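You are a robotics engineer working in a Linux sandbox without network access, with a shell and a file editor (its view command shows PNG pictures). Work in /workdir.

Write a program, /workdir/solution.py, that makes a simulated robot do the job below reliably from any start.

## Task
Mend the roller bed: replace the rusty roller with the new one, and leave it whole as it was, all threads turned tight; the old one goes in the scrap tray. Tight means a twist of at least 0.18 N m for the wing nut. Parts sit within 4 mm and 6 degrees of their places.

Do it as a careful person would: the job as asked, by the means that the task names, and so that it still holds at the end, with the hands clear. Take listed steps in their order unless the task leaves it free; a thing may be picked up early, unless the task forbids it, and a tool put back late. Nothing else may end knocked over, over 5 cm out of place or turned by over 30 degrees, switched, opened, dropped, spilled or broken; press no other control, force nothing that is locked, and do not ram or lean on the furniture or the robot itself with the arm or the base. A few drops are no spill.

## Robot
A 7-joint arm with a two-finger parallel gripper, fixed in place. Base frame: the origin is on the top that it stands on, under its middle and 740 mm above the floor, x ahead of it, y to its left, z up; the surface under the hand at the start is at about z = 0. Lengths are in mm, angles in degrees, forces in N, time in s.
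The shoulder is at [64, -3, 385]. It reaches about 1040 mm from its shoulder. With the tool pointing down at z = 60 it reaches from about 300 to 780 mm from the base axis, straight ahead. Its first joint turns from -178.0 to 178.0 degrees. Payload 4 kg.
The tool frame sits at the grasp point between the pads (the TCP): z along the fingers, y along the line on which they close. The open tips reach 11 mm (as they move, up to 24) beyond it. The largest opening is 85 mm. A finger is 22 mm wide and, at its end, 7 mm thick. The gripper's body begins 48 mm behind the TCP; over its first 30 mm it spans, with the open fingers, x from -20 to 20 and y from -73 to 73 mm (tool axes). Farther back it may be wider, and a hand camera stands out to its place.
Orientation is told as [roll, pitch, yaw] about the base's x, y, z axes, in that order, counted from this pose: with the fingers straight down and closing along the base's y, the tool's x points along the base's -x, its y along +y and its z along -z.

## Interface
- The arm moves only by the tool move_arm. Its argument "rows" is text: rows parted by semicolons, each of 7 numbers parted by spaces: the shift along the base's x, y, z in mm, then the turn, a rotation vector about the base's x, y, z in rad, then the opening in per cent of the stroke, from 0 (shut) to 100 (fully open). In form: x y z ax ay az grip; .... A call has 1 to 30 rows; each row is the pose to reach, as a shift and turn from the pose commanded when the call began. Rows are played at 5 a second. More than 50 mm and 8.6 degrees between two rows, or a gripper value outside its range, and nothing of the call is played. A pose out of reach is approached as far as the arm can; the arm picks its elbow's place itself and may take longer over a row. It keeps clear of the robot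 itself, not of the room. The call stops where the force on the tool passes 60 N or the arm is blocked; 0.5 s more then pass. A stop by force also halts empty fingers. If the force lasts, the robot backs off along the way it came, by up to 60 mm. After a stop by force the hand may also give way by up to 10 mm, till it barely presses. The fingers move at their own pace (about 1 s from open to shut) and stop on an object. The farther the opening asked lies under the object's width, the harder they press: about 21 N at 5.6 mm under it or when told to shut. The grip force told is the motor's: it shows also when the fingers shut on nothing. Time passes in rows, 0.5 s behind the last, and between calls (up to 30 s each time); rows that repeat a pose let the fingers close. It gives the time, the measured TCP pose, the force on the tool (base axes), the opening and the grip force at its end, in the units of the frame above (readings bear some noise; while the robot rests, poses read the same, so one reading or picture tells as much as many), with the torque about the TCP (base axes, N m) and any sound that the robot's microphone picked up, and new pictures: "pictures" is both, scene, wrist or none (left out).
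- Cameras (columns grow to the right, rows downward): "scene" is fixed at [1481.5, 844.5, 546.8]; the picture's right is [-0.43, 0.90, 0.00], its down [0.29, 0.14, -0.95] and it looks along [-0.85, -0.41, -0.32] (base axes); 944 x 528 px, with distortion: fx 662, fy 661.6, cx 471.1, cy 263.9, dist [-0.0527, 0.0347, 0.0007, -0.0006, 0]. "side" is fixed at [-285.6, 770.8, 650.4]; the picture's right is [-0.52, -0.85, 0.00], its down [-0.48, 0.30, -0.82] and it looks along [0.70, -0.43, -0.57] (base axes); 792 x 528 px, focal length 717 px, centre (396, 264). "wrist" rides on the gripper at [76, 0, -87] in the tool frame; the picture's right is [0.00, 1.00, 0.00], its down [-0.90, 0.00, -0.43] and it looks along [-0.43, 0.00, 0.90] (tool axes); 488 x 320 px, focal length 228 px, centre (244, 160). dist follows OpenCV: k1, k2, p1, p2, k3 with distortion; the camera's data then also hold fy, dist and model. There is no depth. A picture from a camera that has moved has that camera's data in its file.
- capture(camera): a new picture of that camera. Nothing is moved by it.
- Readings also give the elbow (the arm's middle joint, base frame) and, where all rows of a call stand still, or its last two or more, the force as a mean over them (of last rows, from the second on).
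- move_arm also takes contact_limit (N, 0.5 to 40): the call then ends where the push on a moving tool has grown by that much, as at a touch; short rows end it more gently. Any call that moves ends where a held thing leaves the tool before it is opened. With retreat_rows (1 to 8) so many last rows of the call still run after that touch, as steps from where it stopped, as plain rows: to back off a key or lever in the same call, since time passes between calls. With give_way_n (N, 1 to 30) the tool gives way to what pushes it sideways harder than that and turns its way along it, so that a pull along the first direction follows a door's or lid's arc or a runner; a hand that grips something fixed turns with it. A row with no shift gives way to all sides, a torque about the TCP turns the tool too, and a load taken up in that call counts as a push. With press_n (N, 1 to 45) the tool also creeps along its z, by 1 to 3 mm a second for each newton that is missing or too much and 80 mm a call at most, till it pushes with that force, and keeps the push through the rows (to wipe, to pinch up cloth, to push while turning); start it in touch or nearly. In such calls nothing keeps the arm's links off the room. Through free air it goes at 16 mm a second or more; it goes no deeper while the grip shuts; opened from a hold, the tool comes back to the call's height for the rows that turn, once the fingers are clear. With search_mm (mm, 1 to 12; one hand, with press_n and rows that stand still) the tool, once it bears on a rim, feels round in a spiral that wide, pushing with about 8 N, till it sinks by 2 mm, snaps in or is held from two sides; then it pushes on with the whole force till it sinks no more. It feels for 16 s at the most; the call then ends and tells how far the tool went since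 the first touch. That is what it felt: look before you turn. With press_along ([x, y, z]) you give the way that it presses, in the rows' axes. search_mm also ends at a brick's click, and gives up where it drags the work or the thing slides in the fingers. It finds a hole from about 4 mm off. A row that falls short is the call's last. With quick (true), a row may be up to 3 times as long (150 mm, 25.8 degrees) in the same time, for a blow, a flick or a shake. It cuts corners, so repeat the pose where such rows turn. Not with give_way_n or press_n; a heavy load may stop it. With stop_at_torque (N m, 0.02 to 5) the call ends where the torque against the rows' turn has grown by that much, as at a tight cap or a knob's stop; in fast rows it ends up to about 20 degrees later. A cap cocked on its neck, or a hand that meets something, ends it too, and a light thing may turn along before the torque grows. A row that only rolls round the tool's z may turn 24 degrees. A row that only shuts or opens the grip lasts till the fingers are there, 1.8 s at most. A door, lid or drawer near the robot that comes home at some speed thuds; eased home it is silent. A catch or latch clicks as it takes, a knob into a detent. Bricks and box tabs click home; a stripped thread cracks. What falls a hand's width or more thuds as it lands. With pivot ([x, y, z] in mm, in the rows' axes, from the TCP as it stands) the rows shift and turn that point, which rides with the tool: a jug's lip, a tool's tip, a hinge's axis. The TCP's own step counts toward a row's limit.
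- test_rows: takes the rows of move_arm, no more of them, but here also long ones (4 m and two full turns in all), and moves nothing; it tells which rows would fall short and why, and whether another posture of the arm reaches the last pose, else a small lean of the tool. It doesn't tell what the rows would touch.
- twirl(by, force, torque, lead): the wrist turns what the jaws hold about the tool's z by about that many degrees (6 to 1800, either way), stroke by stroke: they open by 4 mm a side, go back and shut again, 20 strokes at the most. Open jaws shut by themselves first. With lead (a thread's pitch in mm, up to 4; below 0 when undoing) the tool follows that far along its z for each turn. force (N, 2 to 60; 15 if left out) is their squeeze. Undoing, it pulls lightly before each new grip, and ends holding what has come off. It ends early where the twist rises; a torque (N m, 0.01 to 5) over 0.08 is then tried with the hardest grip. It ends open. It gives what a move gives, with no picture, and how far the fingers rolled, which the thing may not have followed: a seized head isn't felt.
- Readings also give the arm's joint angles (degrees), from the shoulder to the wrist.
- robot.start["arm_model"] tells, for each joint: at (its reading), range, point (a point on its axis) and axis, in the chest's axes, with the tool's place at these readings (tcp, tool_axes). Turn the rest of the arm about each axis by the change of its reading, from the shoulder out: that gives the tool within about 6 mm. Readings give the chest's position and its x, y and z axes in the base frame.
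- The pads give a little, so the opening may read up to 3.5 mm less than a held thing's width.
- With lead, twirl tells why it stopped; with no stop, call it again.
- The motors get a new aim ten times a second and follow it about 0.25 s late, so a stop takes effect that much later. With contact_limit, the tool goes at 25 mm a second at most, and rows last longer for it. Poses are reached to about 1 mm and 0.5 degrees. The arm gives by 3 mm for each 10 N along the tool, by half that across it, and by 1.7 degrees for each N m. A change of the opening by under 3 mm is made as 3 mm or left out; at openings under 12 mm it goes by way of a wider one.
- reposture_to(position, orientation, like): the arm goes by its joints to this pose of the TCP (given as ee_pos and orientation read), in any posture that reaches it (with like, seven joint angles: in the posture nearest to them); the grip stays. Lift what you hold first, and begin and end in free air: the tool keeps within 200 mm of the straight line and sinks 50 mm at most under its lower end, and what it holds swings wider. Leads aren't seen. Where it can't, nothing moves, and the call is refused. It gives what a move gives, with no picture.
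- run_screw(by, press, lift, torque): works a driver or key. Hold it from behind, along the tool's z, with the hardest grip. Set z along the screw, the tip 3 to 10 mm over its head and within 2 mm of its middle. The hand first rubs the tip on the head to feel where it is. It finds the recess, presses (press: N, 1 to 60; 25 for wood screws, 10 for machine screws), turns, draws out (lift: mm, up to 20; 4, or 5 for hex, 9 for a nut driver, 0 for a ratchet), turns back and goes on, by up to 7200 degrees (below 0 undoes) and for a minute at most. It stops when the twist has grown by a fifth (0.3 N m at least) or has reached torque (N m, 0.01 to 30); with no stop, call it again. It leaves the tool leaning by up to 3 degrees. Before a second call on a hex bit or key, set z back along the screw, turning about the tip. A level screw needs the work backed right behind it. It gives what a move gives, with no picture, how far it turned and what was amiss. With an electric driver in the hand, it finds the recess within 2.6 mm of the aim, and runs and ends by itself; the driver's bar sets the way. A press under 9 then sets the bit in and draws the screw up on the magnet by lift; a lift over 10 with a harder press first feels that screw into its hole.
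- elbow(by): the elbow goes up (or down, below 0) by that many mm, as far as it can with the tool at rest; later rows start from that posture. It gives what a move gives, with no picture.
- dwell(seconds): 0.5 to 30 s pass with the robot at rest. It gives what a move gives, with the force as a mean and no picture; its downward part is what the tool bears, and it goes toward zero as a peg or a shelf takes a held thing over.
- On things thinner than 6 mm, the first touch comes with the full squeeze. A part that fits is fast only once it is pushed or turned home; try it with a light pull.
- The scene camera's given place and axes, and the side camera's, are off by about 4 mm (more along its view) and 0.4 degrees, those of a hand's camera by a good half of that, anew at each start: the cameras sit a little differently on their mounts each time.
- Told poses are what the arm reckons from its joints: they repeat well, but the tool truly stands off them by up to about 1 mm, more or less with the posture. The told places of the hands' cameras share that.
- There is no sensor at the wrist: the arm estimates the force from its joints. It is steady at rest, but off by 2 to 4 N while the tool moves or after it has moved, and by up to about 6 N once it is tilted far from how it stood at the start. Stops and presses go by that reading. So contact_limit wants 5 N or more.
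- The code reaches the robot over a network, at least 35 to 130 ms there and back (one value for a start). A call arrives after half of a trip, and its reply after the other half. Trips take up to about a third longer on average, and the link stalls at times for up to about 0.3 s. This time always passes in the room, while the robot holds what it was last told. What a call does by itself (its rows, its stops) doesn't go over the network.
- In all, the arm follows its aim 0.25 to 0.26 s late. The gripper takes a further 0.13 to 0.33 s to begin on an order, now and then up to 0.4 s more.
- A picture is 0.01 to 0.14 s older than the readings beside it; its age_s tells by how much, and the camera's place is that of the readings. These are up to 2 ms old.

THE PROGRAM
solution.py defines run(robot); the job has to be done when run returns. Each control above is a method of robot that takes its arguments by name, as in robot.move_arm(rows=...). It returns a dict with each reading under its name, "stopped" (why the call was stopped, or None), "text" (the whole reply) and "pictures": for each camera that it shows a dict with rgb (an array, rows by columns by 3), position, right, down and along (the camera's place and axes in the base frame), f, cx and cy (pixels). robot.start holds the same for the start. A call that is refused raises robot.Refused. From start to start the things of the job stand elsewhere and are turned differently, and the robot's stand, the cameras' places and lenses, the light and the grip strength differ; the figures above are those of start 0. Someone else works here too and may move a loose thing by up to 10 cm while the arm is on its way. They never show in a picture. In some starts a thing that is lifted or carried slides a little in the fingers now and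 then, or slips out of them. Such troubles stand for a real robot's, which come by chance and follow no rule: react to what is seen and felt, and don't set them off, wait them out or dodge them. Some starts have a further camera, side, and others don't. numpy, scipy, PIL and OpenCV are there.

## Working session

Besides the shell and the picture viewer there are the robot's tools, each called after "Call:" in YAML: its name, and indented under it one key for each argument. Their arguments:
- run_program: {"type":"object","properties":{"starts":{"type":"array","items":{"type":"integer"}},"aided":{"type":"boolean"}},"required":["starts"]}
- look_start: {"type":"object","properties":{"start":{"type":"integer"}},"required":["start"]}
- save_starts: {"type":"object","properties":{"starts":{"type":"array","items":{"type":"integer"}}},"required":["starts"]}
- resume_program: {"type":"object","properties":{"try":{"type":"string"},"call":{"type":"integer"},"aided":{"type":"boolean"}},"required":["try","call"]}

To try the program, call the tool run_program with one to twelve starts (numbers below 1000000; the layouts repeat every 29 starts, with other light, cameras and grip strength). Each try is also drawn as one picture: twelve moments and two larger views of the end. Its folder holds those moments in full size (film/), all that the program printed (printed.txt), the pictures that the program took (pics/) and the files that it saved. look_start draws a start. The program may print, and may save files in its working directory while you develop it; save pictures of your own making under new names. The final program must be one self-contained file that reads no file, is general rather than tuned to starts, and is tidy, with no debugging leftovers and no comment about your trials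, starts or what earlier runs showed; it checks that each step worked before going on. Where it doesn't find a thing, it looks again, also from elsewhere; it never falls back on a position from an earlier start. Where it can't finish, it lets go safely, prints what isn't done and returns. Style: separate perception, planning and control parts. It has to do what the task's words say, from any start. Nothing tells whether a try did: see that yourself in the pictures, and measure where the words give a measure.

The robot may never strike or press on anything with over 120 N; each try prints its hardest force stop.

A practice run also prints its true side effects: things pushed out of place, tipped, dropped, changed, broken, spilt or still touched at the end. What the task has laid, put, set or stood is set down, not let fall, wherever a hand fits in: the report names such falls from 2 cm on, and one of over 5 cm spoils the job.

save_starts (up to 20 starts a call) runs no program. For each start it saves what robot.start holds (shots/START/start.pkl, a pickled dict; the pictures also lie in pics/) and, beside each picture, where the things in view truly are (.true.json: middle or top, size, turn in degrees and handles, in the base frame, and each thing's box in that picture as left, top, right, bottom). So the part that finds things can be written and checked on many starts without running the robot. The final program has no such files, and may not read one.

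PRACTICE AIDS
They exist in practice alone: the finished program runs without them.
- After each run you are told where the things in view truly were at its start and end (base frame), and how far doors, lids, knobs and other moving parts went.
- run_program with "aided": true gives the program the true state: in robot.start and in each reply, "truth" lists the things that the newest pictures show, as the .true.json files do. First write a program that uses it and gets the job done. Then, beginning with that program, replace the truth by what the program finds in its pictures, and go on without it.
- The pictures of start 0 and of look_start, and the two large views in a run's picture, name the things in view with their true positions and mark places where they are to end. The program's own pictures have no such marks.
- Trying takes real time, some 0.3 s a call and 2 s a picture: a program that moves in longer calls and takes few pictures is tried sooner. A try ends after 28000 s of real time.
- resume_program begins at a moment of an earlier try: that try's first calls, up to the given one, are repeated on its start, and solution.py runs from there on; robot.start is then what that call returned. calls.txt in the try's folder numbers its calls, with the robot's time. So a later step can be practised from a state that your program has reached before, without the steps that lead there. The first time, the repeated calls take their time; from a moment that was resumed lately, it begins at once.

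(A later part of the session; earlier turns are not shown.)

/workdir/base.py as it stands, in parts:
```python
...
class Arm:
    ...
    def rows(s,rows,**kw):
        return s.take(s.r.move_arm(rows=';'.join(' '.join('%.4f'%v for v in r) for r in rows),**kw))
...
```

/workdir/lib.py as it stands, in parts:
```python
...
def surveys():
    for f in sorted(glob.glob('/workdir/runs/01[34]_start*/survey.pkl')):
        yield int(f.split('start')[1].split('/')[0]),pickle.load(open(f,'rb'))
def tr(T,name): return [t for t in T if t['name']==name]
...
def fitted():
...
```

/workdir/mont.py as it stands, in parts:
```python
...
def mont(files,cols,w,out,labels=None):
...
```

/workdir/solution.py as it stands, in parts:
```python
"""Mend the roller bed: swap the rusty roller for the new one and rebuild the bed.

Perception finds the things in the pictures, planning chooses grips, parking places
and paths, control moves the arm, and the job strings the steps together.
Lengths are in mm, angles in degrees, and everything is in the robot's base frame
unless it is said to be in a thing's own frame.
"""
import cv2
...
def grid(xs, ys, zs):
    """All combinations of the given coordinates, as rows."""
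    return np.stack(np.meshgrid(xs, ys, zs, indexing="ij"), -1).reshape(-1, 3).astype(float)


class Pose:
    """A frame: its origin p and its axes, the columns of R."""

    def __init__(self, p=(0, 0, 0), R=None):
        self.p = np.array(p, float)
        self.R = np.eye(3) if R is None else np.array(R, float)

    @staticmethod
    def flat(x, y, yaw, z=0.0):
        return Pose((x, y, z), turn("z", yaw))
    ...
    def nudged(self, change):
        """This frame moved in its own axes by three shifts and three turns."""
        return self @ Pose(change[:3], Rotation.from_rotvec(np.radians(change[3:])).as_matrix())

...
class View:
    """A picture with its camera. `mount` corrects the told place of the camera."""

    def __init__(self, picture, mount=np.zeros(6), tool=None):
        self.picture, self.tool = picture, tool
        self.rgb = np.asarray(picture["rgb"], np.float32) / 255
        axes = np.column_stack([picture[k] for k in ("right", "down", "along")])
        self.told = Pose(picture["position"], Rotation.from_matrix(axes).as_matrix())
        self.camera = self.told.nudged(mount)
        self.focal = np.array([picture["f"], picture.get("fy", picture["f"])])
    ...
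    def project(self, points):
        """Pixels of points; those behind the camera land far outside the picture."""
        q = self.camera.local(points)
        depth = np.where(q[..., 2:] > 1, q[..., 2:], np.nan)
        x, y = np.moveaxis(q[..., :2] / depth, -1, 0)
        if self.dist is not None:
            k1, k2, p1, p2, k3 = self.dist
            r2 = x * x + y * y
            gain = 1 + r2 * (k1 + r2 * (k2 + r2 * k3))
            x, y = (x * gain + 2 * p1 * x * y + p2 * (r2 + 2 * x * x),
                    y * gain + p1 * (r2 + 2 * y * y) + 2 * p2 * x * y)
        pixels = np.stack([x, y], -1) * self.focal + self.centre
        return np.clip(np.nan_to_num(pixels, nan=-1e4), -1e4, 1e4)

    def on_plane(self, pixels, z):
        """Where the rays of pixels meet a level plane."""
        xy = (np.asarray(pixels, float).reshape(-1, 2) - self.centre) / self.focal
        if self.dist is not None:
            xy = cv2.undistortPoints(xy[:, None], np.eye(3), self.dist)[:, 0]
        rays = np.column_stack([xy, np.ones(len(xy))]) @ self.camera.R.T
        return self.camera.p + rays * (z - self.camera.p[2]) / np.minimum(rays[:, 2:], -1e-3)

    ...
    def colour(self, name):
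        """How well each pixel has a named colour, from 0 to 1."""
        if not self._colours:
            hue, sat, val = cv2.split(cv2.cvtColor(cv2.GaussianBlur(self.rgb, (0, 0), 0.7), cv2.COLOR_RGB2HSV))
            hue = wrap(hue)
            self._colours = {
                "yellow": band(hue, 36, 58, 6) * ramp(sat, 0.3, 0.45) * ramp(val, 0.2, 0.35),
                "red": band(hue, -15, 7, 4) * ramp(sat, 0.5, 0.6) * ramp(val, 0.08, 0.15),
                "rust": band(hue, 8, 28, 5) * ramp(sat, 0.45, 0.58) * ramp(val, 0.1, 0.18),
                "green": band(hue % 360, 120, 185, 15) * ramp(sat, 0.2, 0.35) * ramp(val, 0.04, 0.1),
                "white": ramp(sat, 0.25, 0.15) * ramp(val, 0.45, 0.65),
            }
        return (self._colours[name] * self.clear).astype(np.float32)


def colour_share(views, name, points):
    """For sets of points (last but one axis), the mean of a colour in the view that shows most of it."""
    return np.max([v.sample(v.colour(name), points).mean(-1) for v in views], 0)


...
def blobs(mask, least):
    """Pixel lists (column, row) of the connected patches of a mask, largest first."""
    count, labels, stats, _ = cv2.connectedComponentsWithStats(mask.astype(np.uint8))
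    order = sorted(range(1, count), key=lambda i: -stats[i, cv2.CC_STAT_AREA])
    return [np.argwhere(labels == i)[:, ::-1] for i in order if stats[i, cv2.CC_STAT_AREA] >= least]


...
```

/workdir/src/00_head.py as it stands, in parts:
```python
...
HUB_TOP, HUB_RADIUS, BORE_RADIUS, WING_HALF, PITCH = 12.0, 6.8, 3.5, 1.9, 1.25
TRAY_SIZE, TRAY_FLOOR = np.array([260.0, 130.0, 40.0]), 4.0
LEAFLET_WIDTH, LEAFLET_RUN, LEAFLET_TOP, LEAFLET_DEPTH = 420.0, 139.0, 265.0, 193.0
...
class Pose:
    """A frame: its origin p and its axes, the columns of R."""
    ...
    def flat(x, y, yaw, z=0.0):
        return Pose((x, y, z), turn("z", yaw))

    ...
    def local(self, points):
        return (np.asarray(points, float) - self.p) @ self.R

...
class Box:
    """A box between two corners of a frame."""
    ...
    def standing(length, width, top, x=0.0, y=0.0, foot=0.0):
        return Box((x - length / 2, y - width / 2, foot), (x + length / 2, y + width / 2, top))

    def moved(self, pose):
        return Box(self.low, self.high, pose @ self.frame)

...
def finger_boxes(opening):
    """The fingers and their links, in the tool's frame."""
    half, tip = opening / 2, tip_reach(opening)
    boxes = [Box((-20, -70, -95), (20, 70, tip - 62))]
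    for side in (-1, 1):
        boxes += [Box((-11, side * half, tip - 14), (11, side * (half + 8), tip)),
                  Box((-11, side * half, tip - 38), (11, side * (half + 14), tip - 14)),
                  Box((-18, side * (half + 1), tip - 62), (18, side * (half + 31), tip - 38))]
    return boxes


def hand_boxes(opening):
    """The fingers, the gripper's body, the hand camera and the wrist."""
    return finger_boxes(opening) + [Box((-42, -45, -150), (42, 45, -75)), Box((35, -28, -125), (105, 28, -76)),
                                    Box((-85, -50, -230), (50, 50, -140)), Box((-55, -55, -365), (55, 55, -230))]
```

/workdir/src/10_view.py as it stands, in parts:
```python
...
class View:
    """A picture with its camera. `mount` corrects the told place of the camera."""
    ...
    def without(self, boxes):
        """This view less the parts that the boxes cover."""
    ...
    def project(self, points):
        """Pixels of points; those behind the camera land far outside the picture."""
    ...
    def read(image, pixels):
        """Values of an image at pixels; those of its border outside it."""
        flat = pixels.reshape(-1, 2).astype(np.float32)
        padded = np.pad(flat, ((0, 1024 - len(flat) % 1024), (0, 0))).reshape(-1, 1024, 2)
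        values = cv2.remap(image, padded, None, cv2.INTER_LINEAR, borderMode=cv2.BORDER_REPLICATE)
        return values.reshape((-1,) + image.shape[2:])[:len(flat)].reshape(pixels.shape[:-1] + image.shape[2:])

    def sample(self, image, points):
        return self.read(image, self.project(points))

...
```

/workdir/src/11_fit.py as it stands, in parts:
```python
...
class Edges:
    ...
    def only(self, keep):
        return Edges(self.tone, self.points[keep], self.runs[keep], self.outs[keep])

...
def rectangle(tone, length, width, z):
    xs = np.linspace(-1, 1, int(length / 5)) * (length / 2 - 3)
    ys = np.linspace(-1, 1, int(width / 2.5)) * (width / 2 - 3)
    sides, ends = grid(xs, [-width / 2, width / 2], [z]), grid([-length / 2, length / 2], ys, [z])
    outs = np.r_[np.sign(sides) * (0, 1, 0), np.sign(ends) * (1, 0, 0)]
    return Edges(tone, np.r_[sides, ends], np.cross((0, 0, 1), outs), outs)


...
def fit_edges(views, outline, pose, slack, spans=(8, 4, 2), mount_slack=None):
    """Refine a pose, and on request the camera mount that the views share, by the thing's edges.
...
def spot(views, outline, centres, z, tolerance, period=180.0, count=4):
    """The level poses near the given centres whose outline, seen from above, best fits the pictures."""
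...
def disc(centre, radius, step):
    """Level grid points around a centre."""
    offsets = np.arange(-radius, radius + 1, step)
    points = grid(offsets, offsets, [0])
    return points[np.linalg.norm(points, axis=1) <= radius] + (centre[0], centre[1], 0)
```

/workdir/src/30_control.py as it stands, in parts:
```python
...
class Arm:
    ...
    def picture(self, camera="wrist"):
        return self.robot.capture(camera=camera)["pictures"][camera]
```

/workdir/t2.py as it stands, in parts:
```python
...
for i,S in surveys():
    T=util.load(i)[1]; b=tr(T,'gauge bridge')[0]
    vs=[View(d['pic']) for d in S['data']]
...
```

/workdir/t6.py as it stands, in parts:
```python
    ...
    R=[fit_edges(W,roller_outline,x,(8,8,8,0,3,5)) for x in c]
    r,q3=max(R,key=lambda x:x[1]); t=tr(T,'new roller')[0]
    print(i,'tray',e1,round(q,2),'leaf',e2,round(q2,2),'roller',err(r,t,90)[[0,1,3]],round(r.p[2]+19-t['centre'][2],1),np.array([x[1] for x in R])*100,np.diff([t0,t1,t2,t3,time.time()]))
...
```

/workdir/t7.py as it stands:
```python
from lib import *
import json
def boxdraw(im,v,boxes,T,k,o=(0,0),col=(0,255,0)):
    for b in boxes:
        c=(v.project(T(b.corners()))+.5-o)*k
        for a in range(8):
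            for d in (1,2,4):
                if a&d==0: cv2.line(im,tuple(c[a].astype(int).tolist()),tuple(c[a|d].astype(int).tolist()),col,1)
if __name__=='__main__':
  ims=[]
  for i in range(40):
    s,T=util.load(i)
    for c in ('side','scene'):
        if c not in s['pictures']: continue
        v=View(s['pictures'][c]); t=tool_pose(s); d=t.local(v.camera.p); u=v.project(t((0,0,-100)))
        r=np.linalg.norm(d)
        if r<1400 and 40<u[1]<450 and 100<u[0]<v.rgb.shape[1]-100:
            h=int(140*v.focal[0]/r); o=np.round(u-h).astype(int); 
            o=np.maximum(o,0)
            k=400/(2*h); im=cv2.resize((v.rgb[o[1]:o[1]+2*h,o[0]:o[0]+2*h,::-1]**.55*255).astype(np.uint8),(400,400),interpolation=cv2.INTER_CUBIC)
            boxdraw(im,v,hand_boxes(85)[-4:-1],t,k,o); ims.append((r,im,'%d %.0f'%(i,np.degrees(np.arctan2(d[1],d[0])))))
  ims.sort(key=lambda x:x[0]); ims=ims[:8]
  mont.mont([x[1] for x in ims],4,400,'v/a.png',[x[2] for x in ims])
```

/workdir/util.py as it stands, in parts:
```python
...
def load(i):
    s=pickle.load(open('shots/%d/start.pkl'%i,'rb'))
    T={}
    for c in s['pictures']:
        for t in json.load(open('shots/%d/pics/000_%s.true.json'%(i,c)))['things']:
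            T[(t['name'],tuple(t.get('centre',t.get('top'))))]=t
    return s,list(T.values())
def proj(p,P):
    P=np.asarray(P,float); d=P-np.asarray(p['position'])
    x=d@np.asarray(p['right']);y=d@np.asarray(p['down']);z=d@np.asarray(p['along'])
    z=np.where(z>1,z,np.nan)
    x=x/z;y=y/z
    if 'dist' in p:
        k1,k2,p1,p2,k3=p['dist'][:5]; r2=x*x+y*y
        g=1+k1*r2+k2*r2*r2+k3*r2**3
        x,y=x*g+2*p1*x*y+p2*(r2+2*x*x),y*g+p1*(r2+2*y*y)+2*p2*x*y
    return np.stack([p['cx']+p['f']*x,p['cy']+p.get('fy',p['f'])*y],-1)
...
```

View /workdir/v/a.png

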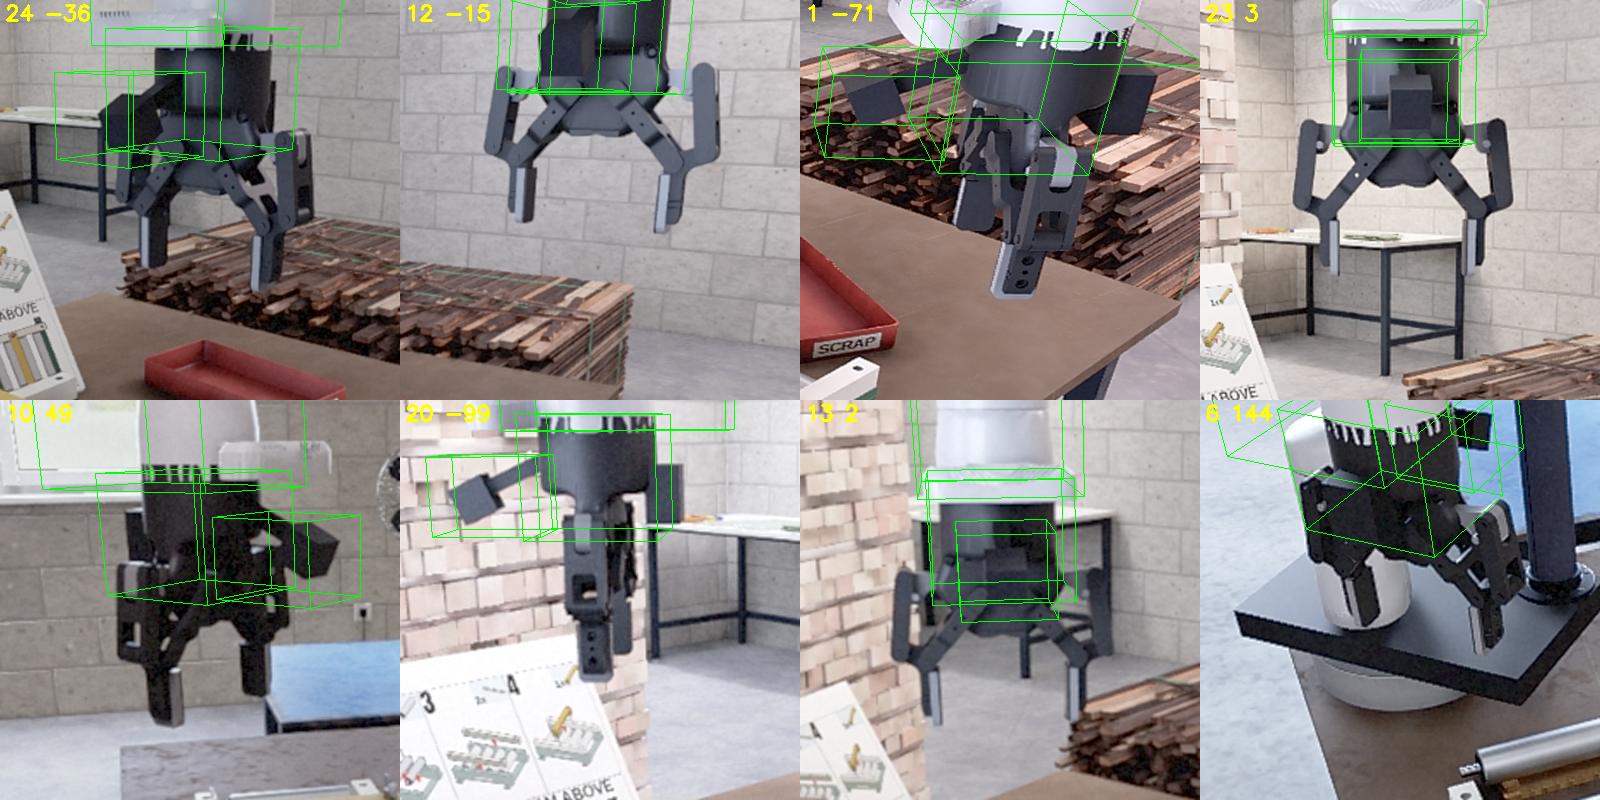

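```bash
cd /workdir && python3 - <<'E'
s=open('/workdir/src/00_head.py').read()
i=s.index('def hand_boxes')
s=s[:i]+'''def hand_boxes(opening):
    """The fingers, the gripper's body with what is mounted on it, and the wrist."""
    return finger_boxes(opening) + [Box((-62, -40, -150), (40, 40, -74)), Box((35, -16, -125), (100, 16, -80)),
                                    Box((0, -48, -170), (88, 48, -135)), Box((-52, -52, -365), (52, 52, -140))]
'''
s=s.replace("boxes = [Box((-20, -70, -95), (20, 70, tip - 62))]","boxes = [Box((-20, -58 - half / 3, -95), (20, 58 + half / 3, tip - 62))]")
open('/workdir/src/00_head.py','w').write(s)
E
cat >> src/13_shapes.py <<'E'


def rest_outline(eye):
    board = rectangle("rust", *REST_SIZE)
    return [board.only(np.abs(board.outs[:, axis]) > 0.5) for axis in (0, 1)]
E
sed -i 's/^TRAY_SIZE, /REST_SIZE = np.array([126.0, 56.0, 6.0])\nTRAY_SIZE, /' src/00_head.py
cat > t8.py <<'E'
from lib import *
from t7 import boxdraw
import json
def lp(f):
    p=json.load(open(f+'.json')); p['rgb']=cv2.imread(f+'.png')[...,::-1].copy(); return p
ims=[]
def gam(v,k=2): return cv2.resize((v.rgb[...,::-1]**.55*255).astype(np.uint8),None,fx=k,fy=k,interpolation=cv2.INTER_CUBIC)
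BB=[Box.standing(300,24,54,y=y) for y in(-95,95)]+[Box.standing(30,274,8,x=x) for x in(-125,125)]+[Box.standing(8,8,127,y=y,foot=54) for y in(-95,95)]+[Box.standing(8,8,68,x=x,y=y,foot=54) for y in(-95,95) for x in(-132.5,132.5)]
RB=[Box.standing(126,56,6)]+[Box.standing(12,56,20,x=x,foot=6) for x in(-54,54)]
for i,S,vs,bed,T in fitted():
    if i not in (9,24,19,15): continue
    W=[v.without([Box.standing(300,214,82).moved(bed)]) for v in vs]
    c=spot(W[:3],rest_outline,disc(bed.p,400,10),0,8)
    R=[fit_edges(W,rest_outline,x,(8,8,0,0,0,5)) for x in c]
    print(i,[(bed.local(p.p).round(),round(q,2)) for p,q in R])
    if i in(9,24):
      for k in (5,7):
        im=gam(vs[k],5); boxdraw(im,vs[k],RB,R[0][0],5); u=np.clip((vs[k].project(R[0][0].p)*5).astype(int)-(300,200),0,(1840,1200)); ims.append(im[u[1]:u[1]+400,u[0]:u[0]+600])
for f in (262,272):
    v=View(lp('runs/008_start0/pics/%d_wrist'%f)); im=gam(v); boxdraw(im,v,BB,Pose.flat(450,380,180),2); ims.append(im)
mont.mont(ims,2,760,'v/a.png')
E
python3 t8.py
```

```text
19 [(array([ 5., 57.,  0.]), 0.43), (array([246., 191.,   1.]), 0.09), (array([260., 139.,   1.]), 0.16), (array([-192.,   21.,   -0.]), 0.03)]
9 [(array([-3., 48.,  0.]), 0.0), (array([-208.,  -18.,    0.]), 0.39), (array([-209.,   58.,   -0.]), 0.49), (array([-243.,   18.,   -0.]), 0.35)]
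15 [(array([-208.,   58.,    1.]), 0.46), (array([255.,  38.,  -0.]), 0.14), (array([-226.,   17.,    1.]), 0.28), (array([-209.,  -18.,    1.]), 0.45)]
24 [(array([-209.,  -17.,    0.]), 0.48), (array([-208.,   58.,    0.]), 0.5), (array([-243.,   18.,    0.]), 0.43), (array([335., -65.,  -0.]), 0.21)]
```

View /workdir/v/a.png

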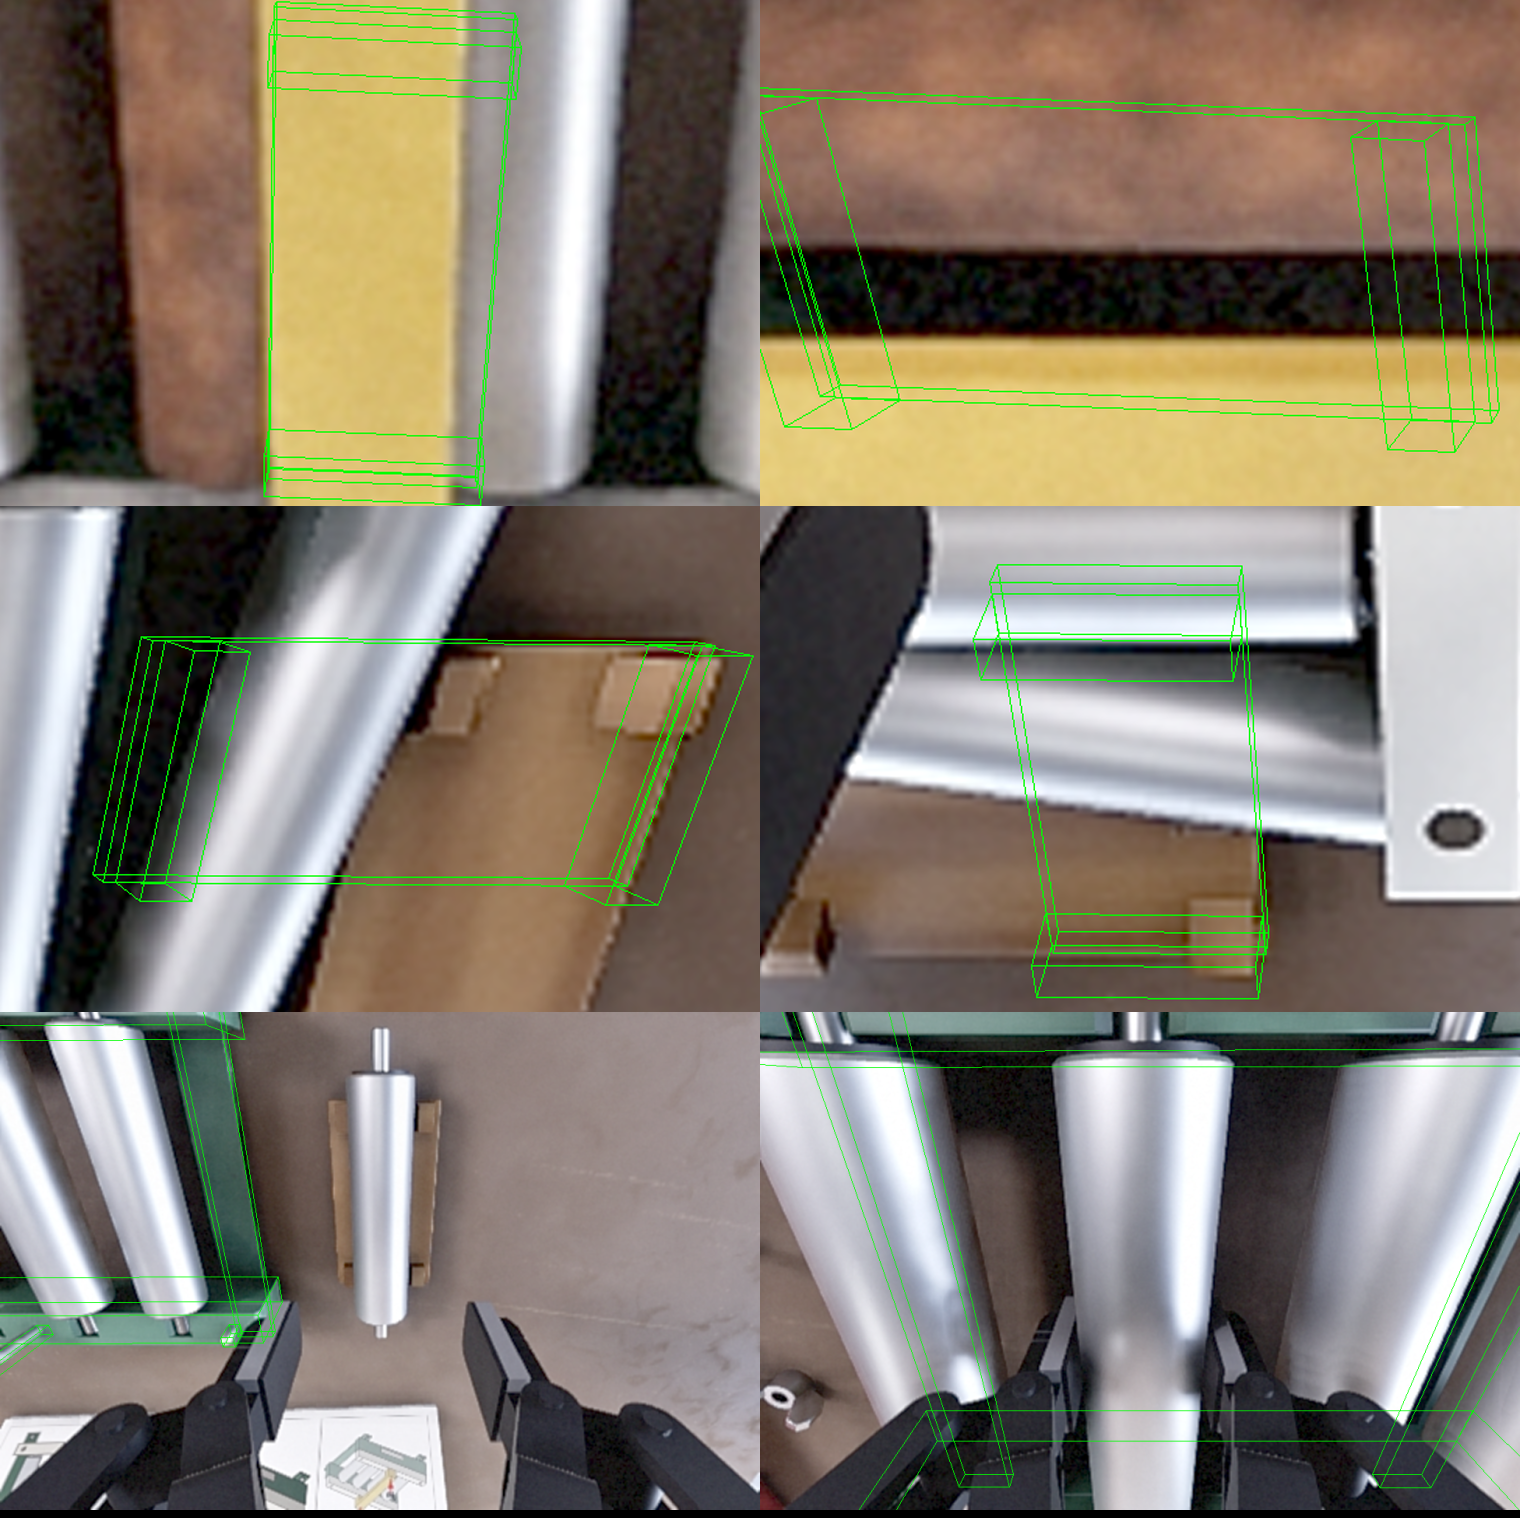

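```bash
cd /workdir && cat > t9.py <<'E'
from lib import *
ims=[]
for i,S,vs,bed,T in fitted():
    if i not in (9,15): continue
    for k in (0,3,5,7):
        X,Y=np.meshgrid(np.arange(-290,-170,.33),np.arange(100,-60,-.33)); P=bed(np.stack([X,Y,0*X+8],-1))
        im=(vs[k].sample(vs[k].rgb,P)[...,::-1]**.7*255).astype(np.uint8).copy()
        for x in range(0,120,20): im[:,int(x/.33)]=(0,200,0)
        for y in range(0,160,20): im[int(y/.33)]=(0,200,0)
        ims.append(im); print(bed.local(vs[k].camera.p).round())
mont.mont(ims,4,364,'v/a.png')
E
python3 t9.py | tr '\n' ' '
```

```text
[ -4. -70. 458.] [ -6. 105. 337.] [ -5. -90. 338.] [ 74. -90. 258.] [ -1.  74. 459.] [ -3. -99. 340.] [ -0.  94. 339.] [  75. -100.  259.] 
```

View /workdir/v/a.png

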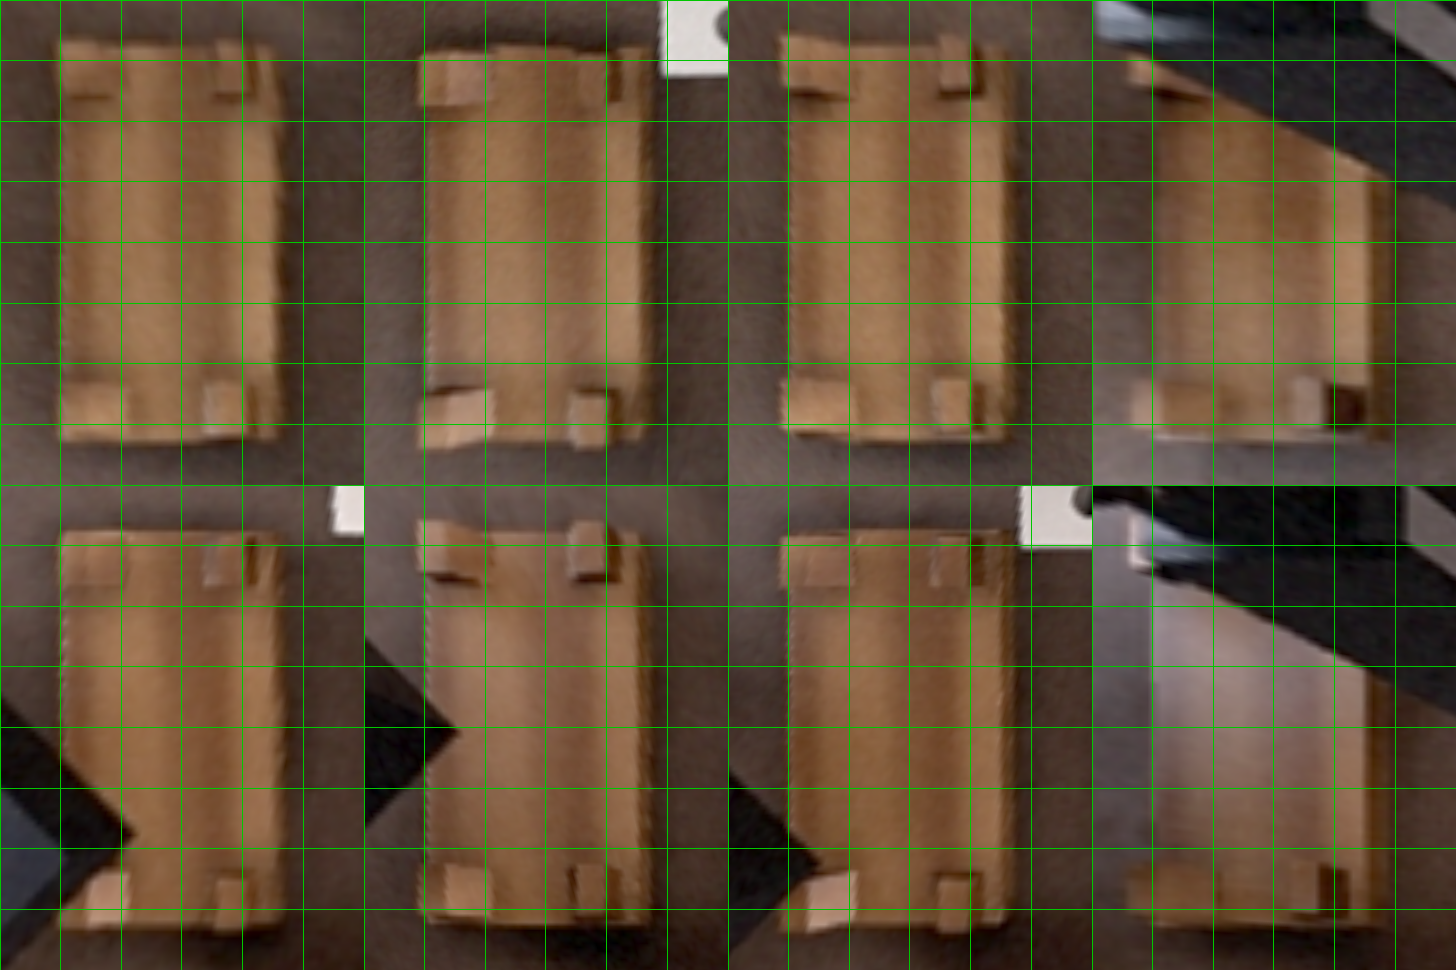

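```bash
cd /workdir && cp -r src v/src_old && rm src/*.py && cat > src/00_head.py <<'E'
"""Mend the roller bed: swap the rusty roller for the new one and rebuild the bed.

Perception finds the things in the pictures, planning chooses grips, parking places
and paths, control moves the arm, and the job strings the steps together.
Lengths are in mm, angles in degrees, and everything is in the robot's base frame
unless it is said to be in a thing's own frame.
"""
import copy
import itertools
from dataclasses import dataclass

import cv2
import numpy as np
from scipy import ndimage
from scipy.spatial.transform import Rotation


class Trouble(Exception):
    """A step cannot be done."""


class Dropped(Trouble):
    """What the hand held has left it."""


# ======================================================================================
# Geometry
# ======================================================================================

def turn(axis, degrees):
    """Rotation matrix about the axis 'x', 'y' or 'z'."""
    return Rotation.from_euler(axis, degrees, degrees=True).as_matrix()


def wrap(degrees, period=360.0):
    return (degrees + period / 2) % period - period / 2


def unit(vector):
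    return vector / np.linalg.norm(vector, axis=-1, keepdims=True)


def grid(xs, ys, zs):
    """All combinations of the given coordinates, as rows."""
    return np.stack(np.meshgrid(xs, ys, zs, indexing="ij"), -1).reshape(-1, 3).astype(float)


def disc(centre, radius, step):
    """Grid points on the bench around a centre."""
    offsets = np.arange(-radius, radius + 1, step)
    points = grid(offsets, offsets, [0])
    return points[np.linalg.norm(points, axis=1) <= radius] + (centre[0], centre[1], 0)


def with_yaws(centres, yaws):
    """Level poses, as rows of x, y and yaw."""
    return np.column_stack([np.repeat(centres[:, :2], len(yaws), 0), np.tile(yaws, len(centres))])


def placed(poses, points):
    """Points of a thing's frame for each of many level poses."""
    c, s = np.cos(np.radians(poses[:, 2:])), np.sin(np.radians(poses[:, 2:]))
    x, y, z = points.T
    return np.stack([poses[:, :1] + c * x - s * y, poses[:, 1:2] + s * x + c * y, z + 0 * c], -1)


class Pose:
    """A frame: its origin p and its axes, the columns of R."""

    def __init__(self, p=(0, 0, 0), R=None):
        self.p = np.array(p, float)
        self.R = np.eye(3) if R is None else np.array(R, float)

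    @staticmethod
    def flat(x, y, yaw, z=0.0):
        return Pose((x, y, z), turn("z", yaw))

    @property
    def yaw(self):
        return float(np.degrees(np.arctan2(self.R[1, 0], self.R[0, 0])))

    def __call__(self, points):
        return np.asarray(points, float) @ self.R.T + self.p

    def __matmul__(self, other):
        return Pose(self(other.p), self.R @ other.R)

    def inverse(self):
        return Pose(-self.R.T @ self.p, self.R.T)

    def local(self, points):
        return (np.asarray(points, float) - self.p) @ self.R

    def shifted(self, shift):
        return Pose(self.p + shift, self.R)

    def raised(self, height):
        return self.shifted((0, 0, height))

    def at_height(self, z):
        return self.raised(z - self.p[2])

    def backed(self, distance):
        """This frame moved back along its own z."""
        return self.shifted(-distance * self.R[:, 2])

    def turned(self, axis, degrees):
        """This frame turned about one of its own axes."""
        return Pose(self.p, self.R @ turn(axis, degrees))

    def nudged(self, change):
        """This frame moved in its own axes by three shifts and three turns."""
        return self @ Pose(change[:3], Rotation.from_rotvec(np.radians(change[3:])).as_matrix())

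    def toward(self, other, share):
        spin = Rotation.from_matrix(self.R.T @ other.R).as_rotvec()
        return Pose(self.p + share * (other.p - self.p), self.R @ Rotation.from_rotvec(share * spin).as_matrix())

    def distance(self, other):
        return float(np.linalg.norm(other.p - self.p))

    def angle(self, other):
        return float(np.degrees(Rotation.from_matrix(other.R @ self.R.T).magnitude()))

    def near(self, other, distance, angle):
        return self.distance(other) < distance and self.angle(other) < angle


class Box:
    """A box between two corners of a frame."""

    def __init__(self, low, high, frame=Pose()):
        self.low, self.high, self.frame = np.minimum(low, high) * 1.0, np.maximum(low, high) * 1.0, frame

    @staticmethod
    def standing(length, width, top, x=0.0, y=0.0, foot=0.0):
        return Box((x - length / 2, y - width / 2, foot), (x + length / 2, y + width / 2, top))

    def points(self, count=2):
        """A lattice through the box; by default its corners."""
        return self.frame(grid(*np.linspace(self.low, self.high, count).T))


def moved(boxes, pose):
    return [Box(box.low, box.high, pose @ box.frame) for box in boxes]


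def lowest(boxes, pose):
    return min(pose(box.points())[:, 2].min() for box in boxes)
E
cat > src/05_shapes.py <<'E'


# ======================================================================================
# The shapes of the things. The bed's frame has x along the guides, its origin on the
# bench. A part's frame has x along it; its origin is under its middle, a roller's in it.
# ======================================================================================

RAIL_Y, RAIL_TOP, PIN_X, PIN_TOP = 95.0, 54.0, 132.5, 70.0
GUIDE_SIZE, BRIDGE_SIZE, HOLE_RADIUS = (300.0, 24.0, 28.0), (216.0, 32.0, 30.0), 4.5
GUIDE_TOP = RAIL_TOP + GUIDE_SIZE[2]
BRIDGE_TOP = GUIDE_TOP + BRIDGE_SIZE[2]
STUD_TOP, THREAD_TOP, PITCH = 127.0, 119.7, 1.25
SLOTS_X, SLOT_Z = (-96.0, -32.0, 32.0, 96.0), 47.0
ROLLER_RADIUS, ROLLER_BODY, ROLLER_LENGTH = 19.0, 156.0, 200.0
NUT_SIZE, HUB_TOP, HUB_RADIUS, BORE_RADIUS, WING_HALF = (40.0, 17.0, 22.0), 12.0, 6.8, 3.5, 1.9
REST_SIZE = (130.0, 70.0, 8.0)
TRAY_SIZE, TRAY_FLOOR = (260.0, 130.0, 40.0), 4.0
LEAFLET_WIDTH, LEAFLET_DEPTH, LEAFLET_SHEET, LEAFLET_LEAN = 420.0, 193.0, 300.0, 27.7

FRAME_BOXES = ([Box.standing(GUIDE_SIZE[0], GUIDE_SIZE[1], RAIL_TOP, y=y) for y in (-RAIL_Y, RAIL_Y)]
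               + [Box.standing(34, 274, 12, x=x) for x in (-127, 127)]
               + [Box.standing(8, 8, STUD_TOP, y=y) for y in (-RAIL_Y, RAIL_Y)]
               + [Box.standing(8, 8, PIN_TOP, x, y) for x in (-PIN_X, PIN_X) for y in (-RAIL_Y, RAIL_Y)])
ROLLER_BOXES = [Box.standing(ROLLER_BODY + 4, 2 * ROLLER_RADIUS, ROLLER_RADIUS, foot=-ROLLER_RADIUS),
                Box.standing(ROLLER_LENGTH, 10, 5, foot=-5)]
REST_BOXES = [Box.standing(*REST_SIZE)] + [Box.standing(17, 62, 20, x=x) for x in (-56.5, 56.5)]
TRAY_BOXES = ([Box.standing(TRAY_SIZE[0], 5, TRAY_SIZE[2], y=side * (TRAY_SIZE[1] - 5) / 2) for side in (-1, 1)]
              + [Box.standing(5, TRAY_SIZE[1], TRAY_SIZE[2], x=end * (TRAY_SIZE[0] - 5) / 2) for end in (-1, 1)]
              + [Box.standing(*TRAY_SIZE[:2], TRAY_FLOOR)])
LEAFLET_BOXES = [Box((-LEAFLET_WIDTH / 2, 0, 0), (LEAFLET_WIDTH / 2, 6, LEAFLET_SHEET), Pose(R=turn("x", -LEAFLET_LEAN))),
                 Box.standing(LEAFLET_WIDTH, LEAFLET_DEPTH - 100, 190, y=LEAFLET_DEPTH / 2 + 50)]
STAND_BOXES = [Box.standing(240, 436, 97), Box.standing(70, 70, 900, y=150), Box.standing(110, 110, 420, x=60)]


def tip_reach(opening):
    """How far the finger tips stand beyond the TCP."""
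    return float(np.interp(opening, (0, 24, 38, 50, 68, 85), (24, 24, 22.5, 20.5, 16.5, 11)))


def finger_boxes(opening):
    """The fingers and their links, in the tool's frame."""
    half, tip = opening / 2, tip_reach(opening)
    boxes = [Box((-20, -58 - half / 3, -95), (20, 58 + half / 3, tip - 62))]
    for side in (-1, 1):
        boxes += [Box((-11, side * half, tip - 14), (11, side * (half + 7.5), tip)),
                  Box((-11, side * half, tip - 38), (11, side * (half + 13), tip - 14)),
                  Box((-18, side * (half + 1), tip - 62), (18, side * (half + 31), tip - 40))]
    return boxes


def hand_boxes(opening):
    """The fingers, the gripper's body with what is mounted on it, and the wrist."""
    return finger_boxes(opening) + [Box((-62, -40, -150), (40, 40, -76)), Box((35, -16, -125), (100, 16, -80)),
                                    Box((0, -48, -170), (88, 48, -135)), Box((-55, -55, -365), (55, 55, -140))]


class Edges:
    """Points on the border of a patch that is bright in a tone, with the border's run and outward way."""

    def __init__(self, tone, points, runs, outs):
        self.tone, self.points = tone, np.asarray(points, float)
        self.runs = np.broadcast_to(runs, self.points.shape).astype(float)
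        self.outs = np.broadcast_to(outs, self.points.shape).astype(float)

    def only(self, keep):
        return Edges(self.tone, self.points[keep], self.runs[keep], self.outs[keep])

    def moved(self, pose):
        return Edges(self.tone, pose(self.points), self.runs @ pose.R.T, self.outs @ pose.R.T)

    def facing_away(self, eye):
        """The part whose side face is hidden from the eye, so that the border is a clean one."""
        return self.only(np.sum(unit(eye - self.points) * self.outs, 1) < 0.03)


def rectangle(tone, length, width, z, corner=3.0):
    """The sides and the ends of a level rectangle."""
    sides = grid(np.linspace(-1, 1, int(length / 4)) * (length / 2 - corner), [-width / 2, width / 2], [z])
    ends = grid([-length / 2, length / 2], np.linspace(-1, 1, int(width / 2.5)) * (width / 2 - corner), [z])
    return [Edges(tone, sides, (1, 0, 0), np.sign(sides) * (0, 1, 0)), Edges(tone, ends, (0, 1, 0), np.sign(ends) * (1, 0, 0))]


def circle(tone, centre, radius, hollow=False, count=16):
    angles = np.arange(count) * 2 * np.pi / count
    rays = np.column_stack([np.cos(angles), np.sin(angles), 0 * angles])
    return Edges(tone, centre + radius * rays, np.cross((0, 0, 1), rays), -rays if hollow else rays)


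def bar_outline(tone, size, holes, eye):
    return ([edges.facing_away(eye) for edges in rectangle(tone, *size)]
            + [circle(tone, (x, 0, size[2]), HOLE_RADIUS, hollow=True) for x in holes])


def guide_outline(eye):
    return bar_outline("white", GUIDE_SIZE, (-PIN_X, 0, PIN_X), eye)


def bridge_outline(eye):
    return bar_outline("yellow", BRIDGE_SIZE, (-RAIL_Y, RAIL_Y), eye)


def bed_outline(eye):
    """The edges of the whole bed that its nuts and bridge leave free."""
    seat = Pose.flat(0, 0, 90, GUIDE_TOP)
    outline = [edges.moved(seat) for edges in bar_outline("yellow", BRIDGE_SIZE, (), seat.local(eye))]
    for y in (-RAIL_Y, RAIL_Y):
        seat = Pose((0, y, RAIL_TOP))
        outline += [edges.only(np.abs(edges.points[:, 0]) > 35).moved(seat) for edges in guide_outline(seat.local(eye))]
    return outline


def roller_outline(tone, eye):
    """The two sides of a roller and the near halves of its end rims."""
    def rays(angles):
        return np.column_stack([0 * angles, np.sin(angles), np.cos(angles)])

    toward, graze = np.arctan2(eye[1], eye[2]), np.arccos(min(1.0, ROLLER_RADIUS / np.hypot(eye[1], eye[2])))
    along = grid(np.linspace(-1, 1, 24) * (ROLLER_BODY / 2 - 4), [0], [0])
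    arc = rays(toward + np.linspace(-0.7, 0.7, 12) * graze)
    return ([Edges(tone, along + ROLLER_RADIUS * ray, (1, 0, 0), ray) for ray in rays(toward + np.array([-graze, graze]))]
            + [Edges(tone, ROLLER_RADIUS * arc + (end * ROLLER_BODY / 2, 0, 0), np.cross((1, 0, 0), arc), (end, 0, 0))
               for end in (-1, 1)])


def nut_outline(eye):
    """The ring on top of the hub and the tips of the wings."""
    ring = circle("white", (0, 0, HUB_TOP), HUB_RADIUS, count=24)
    tips = grid([-16.5, -15.5, -14.5, -13.5, 13.5, 14.5, 15.5, 16.5], [-WING_HALF, WING_HALF], [NUT_SIZE[2] - 0.5])
    return [ring.only(np.abs(ring.points[:, 1]) > 2.5), circle("white", (0, 0, HUB_TOP), BORE_RADIUS, hollow=True),
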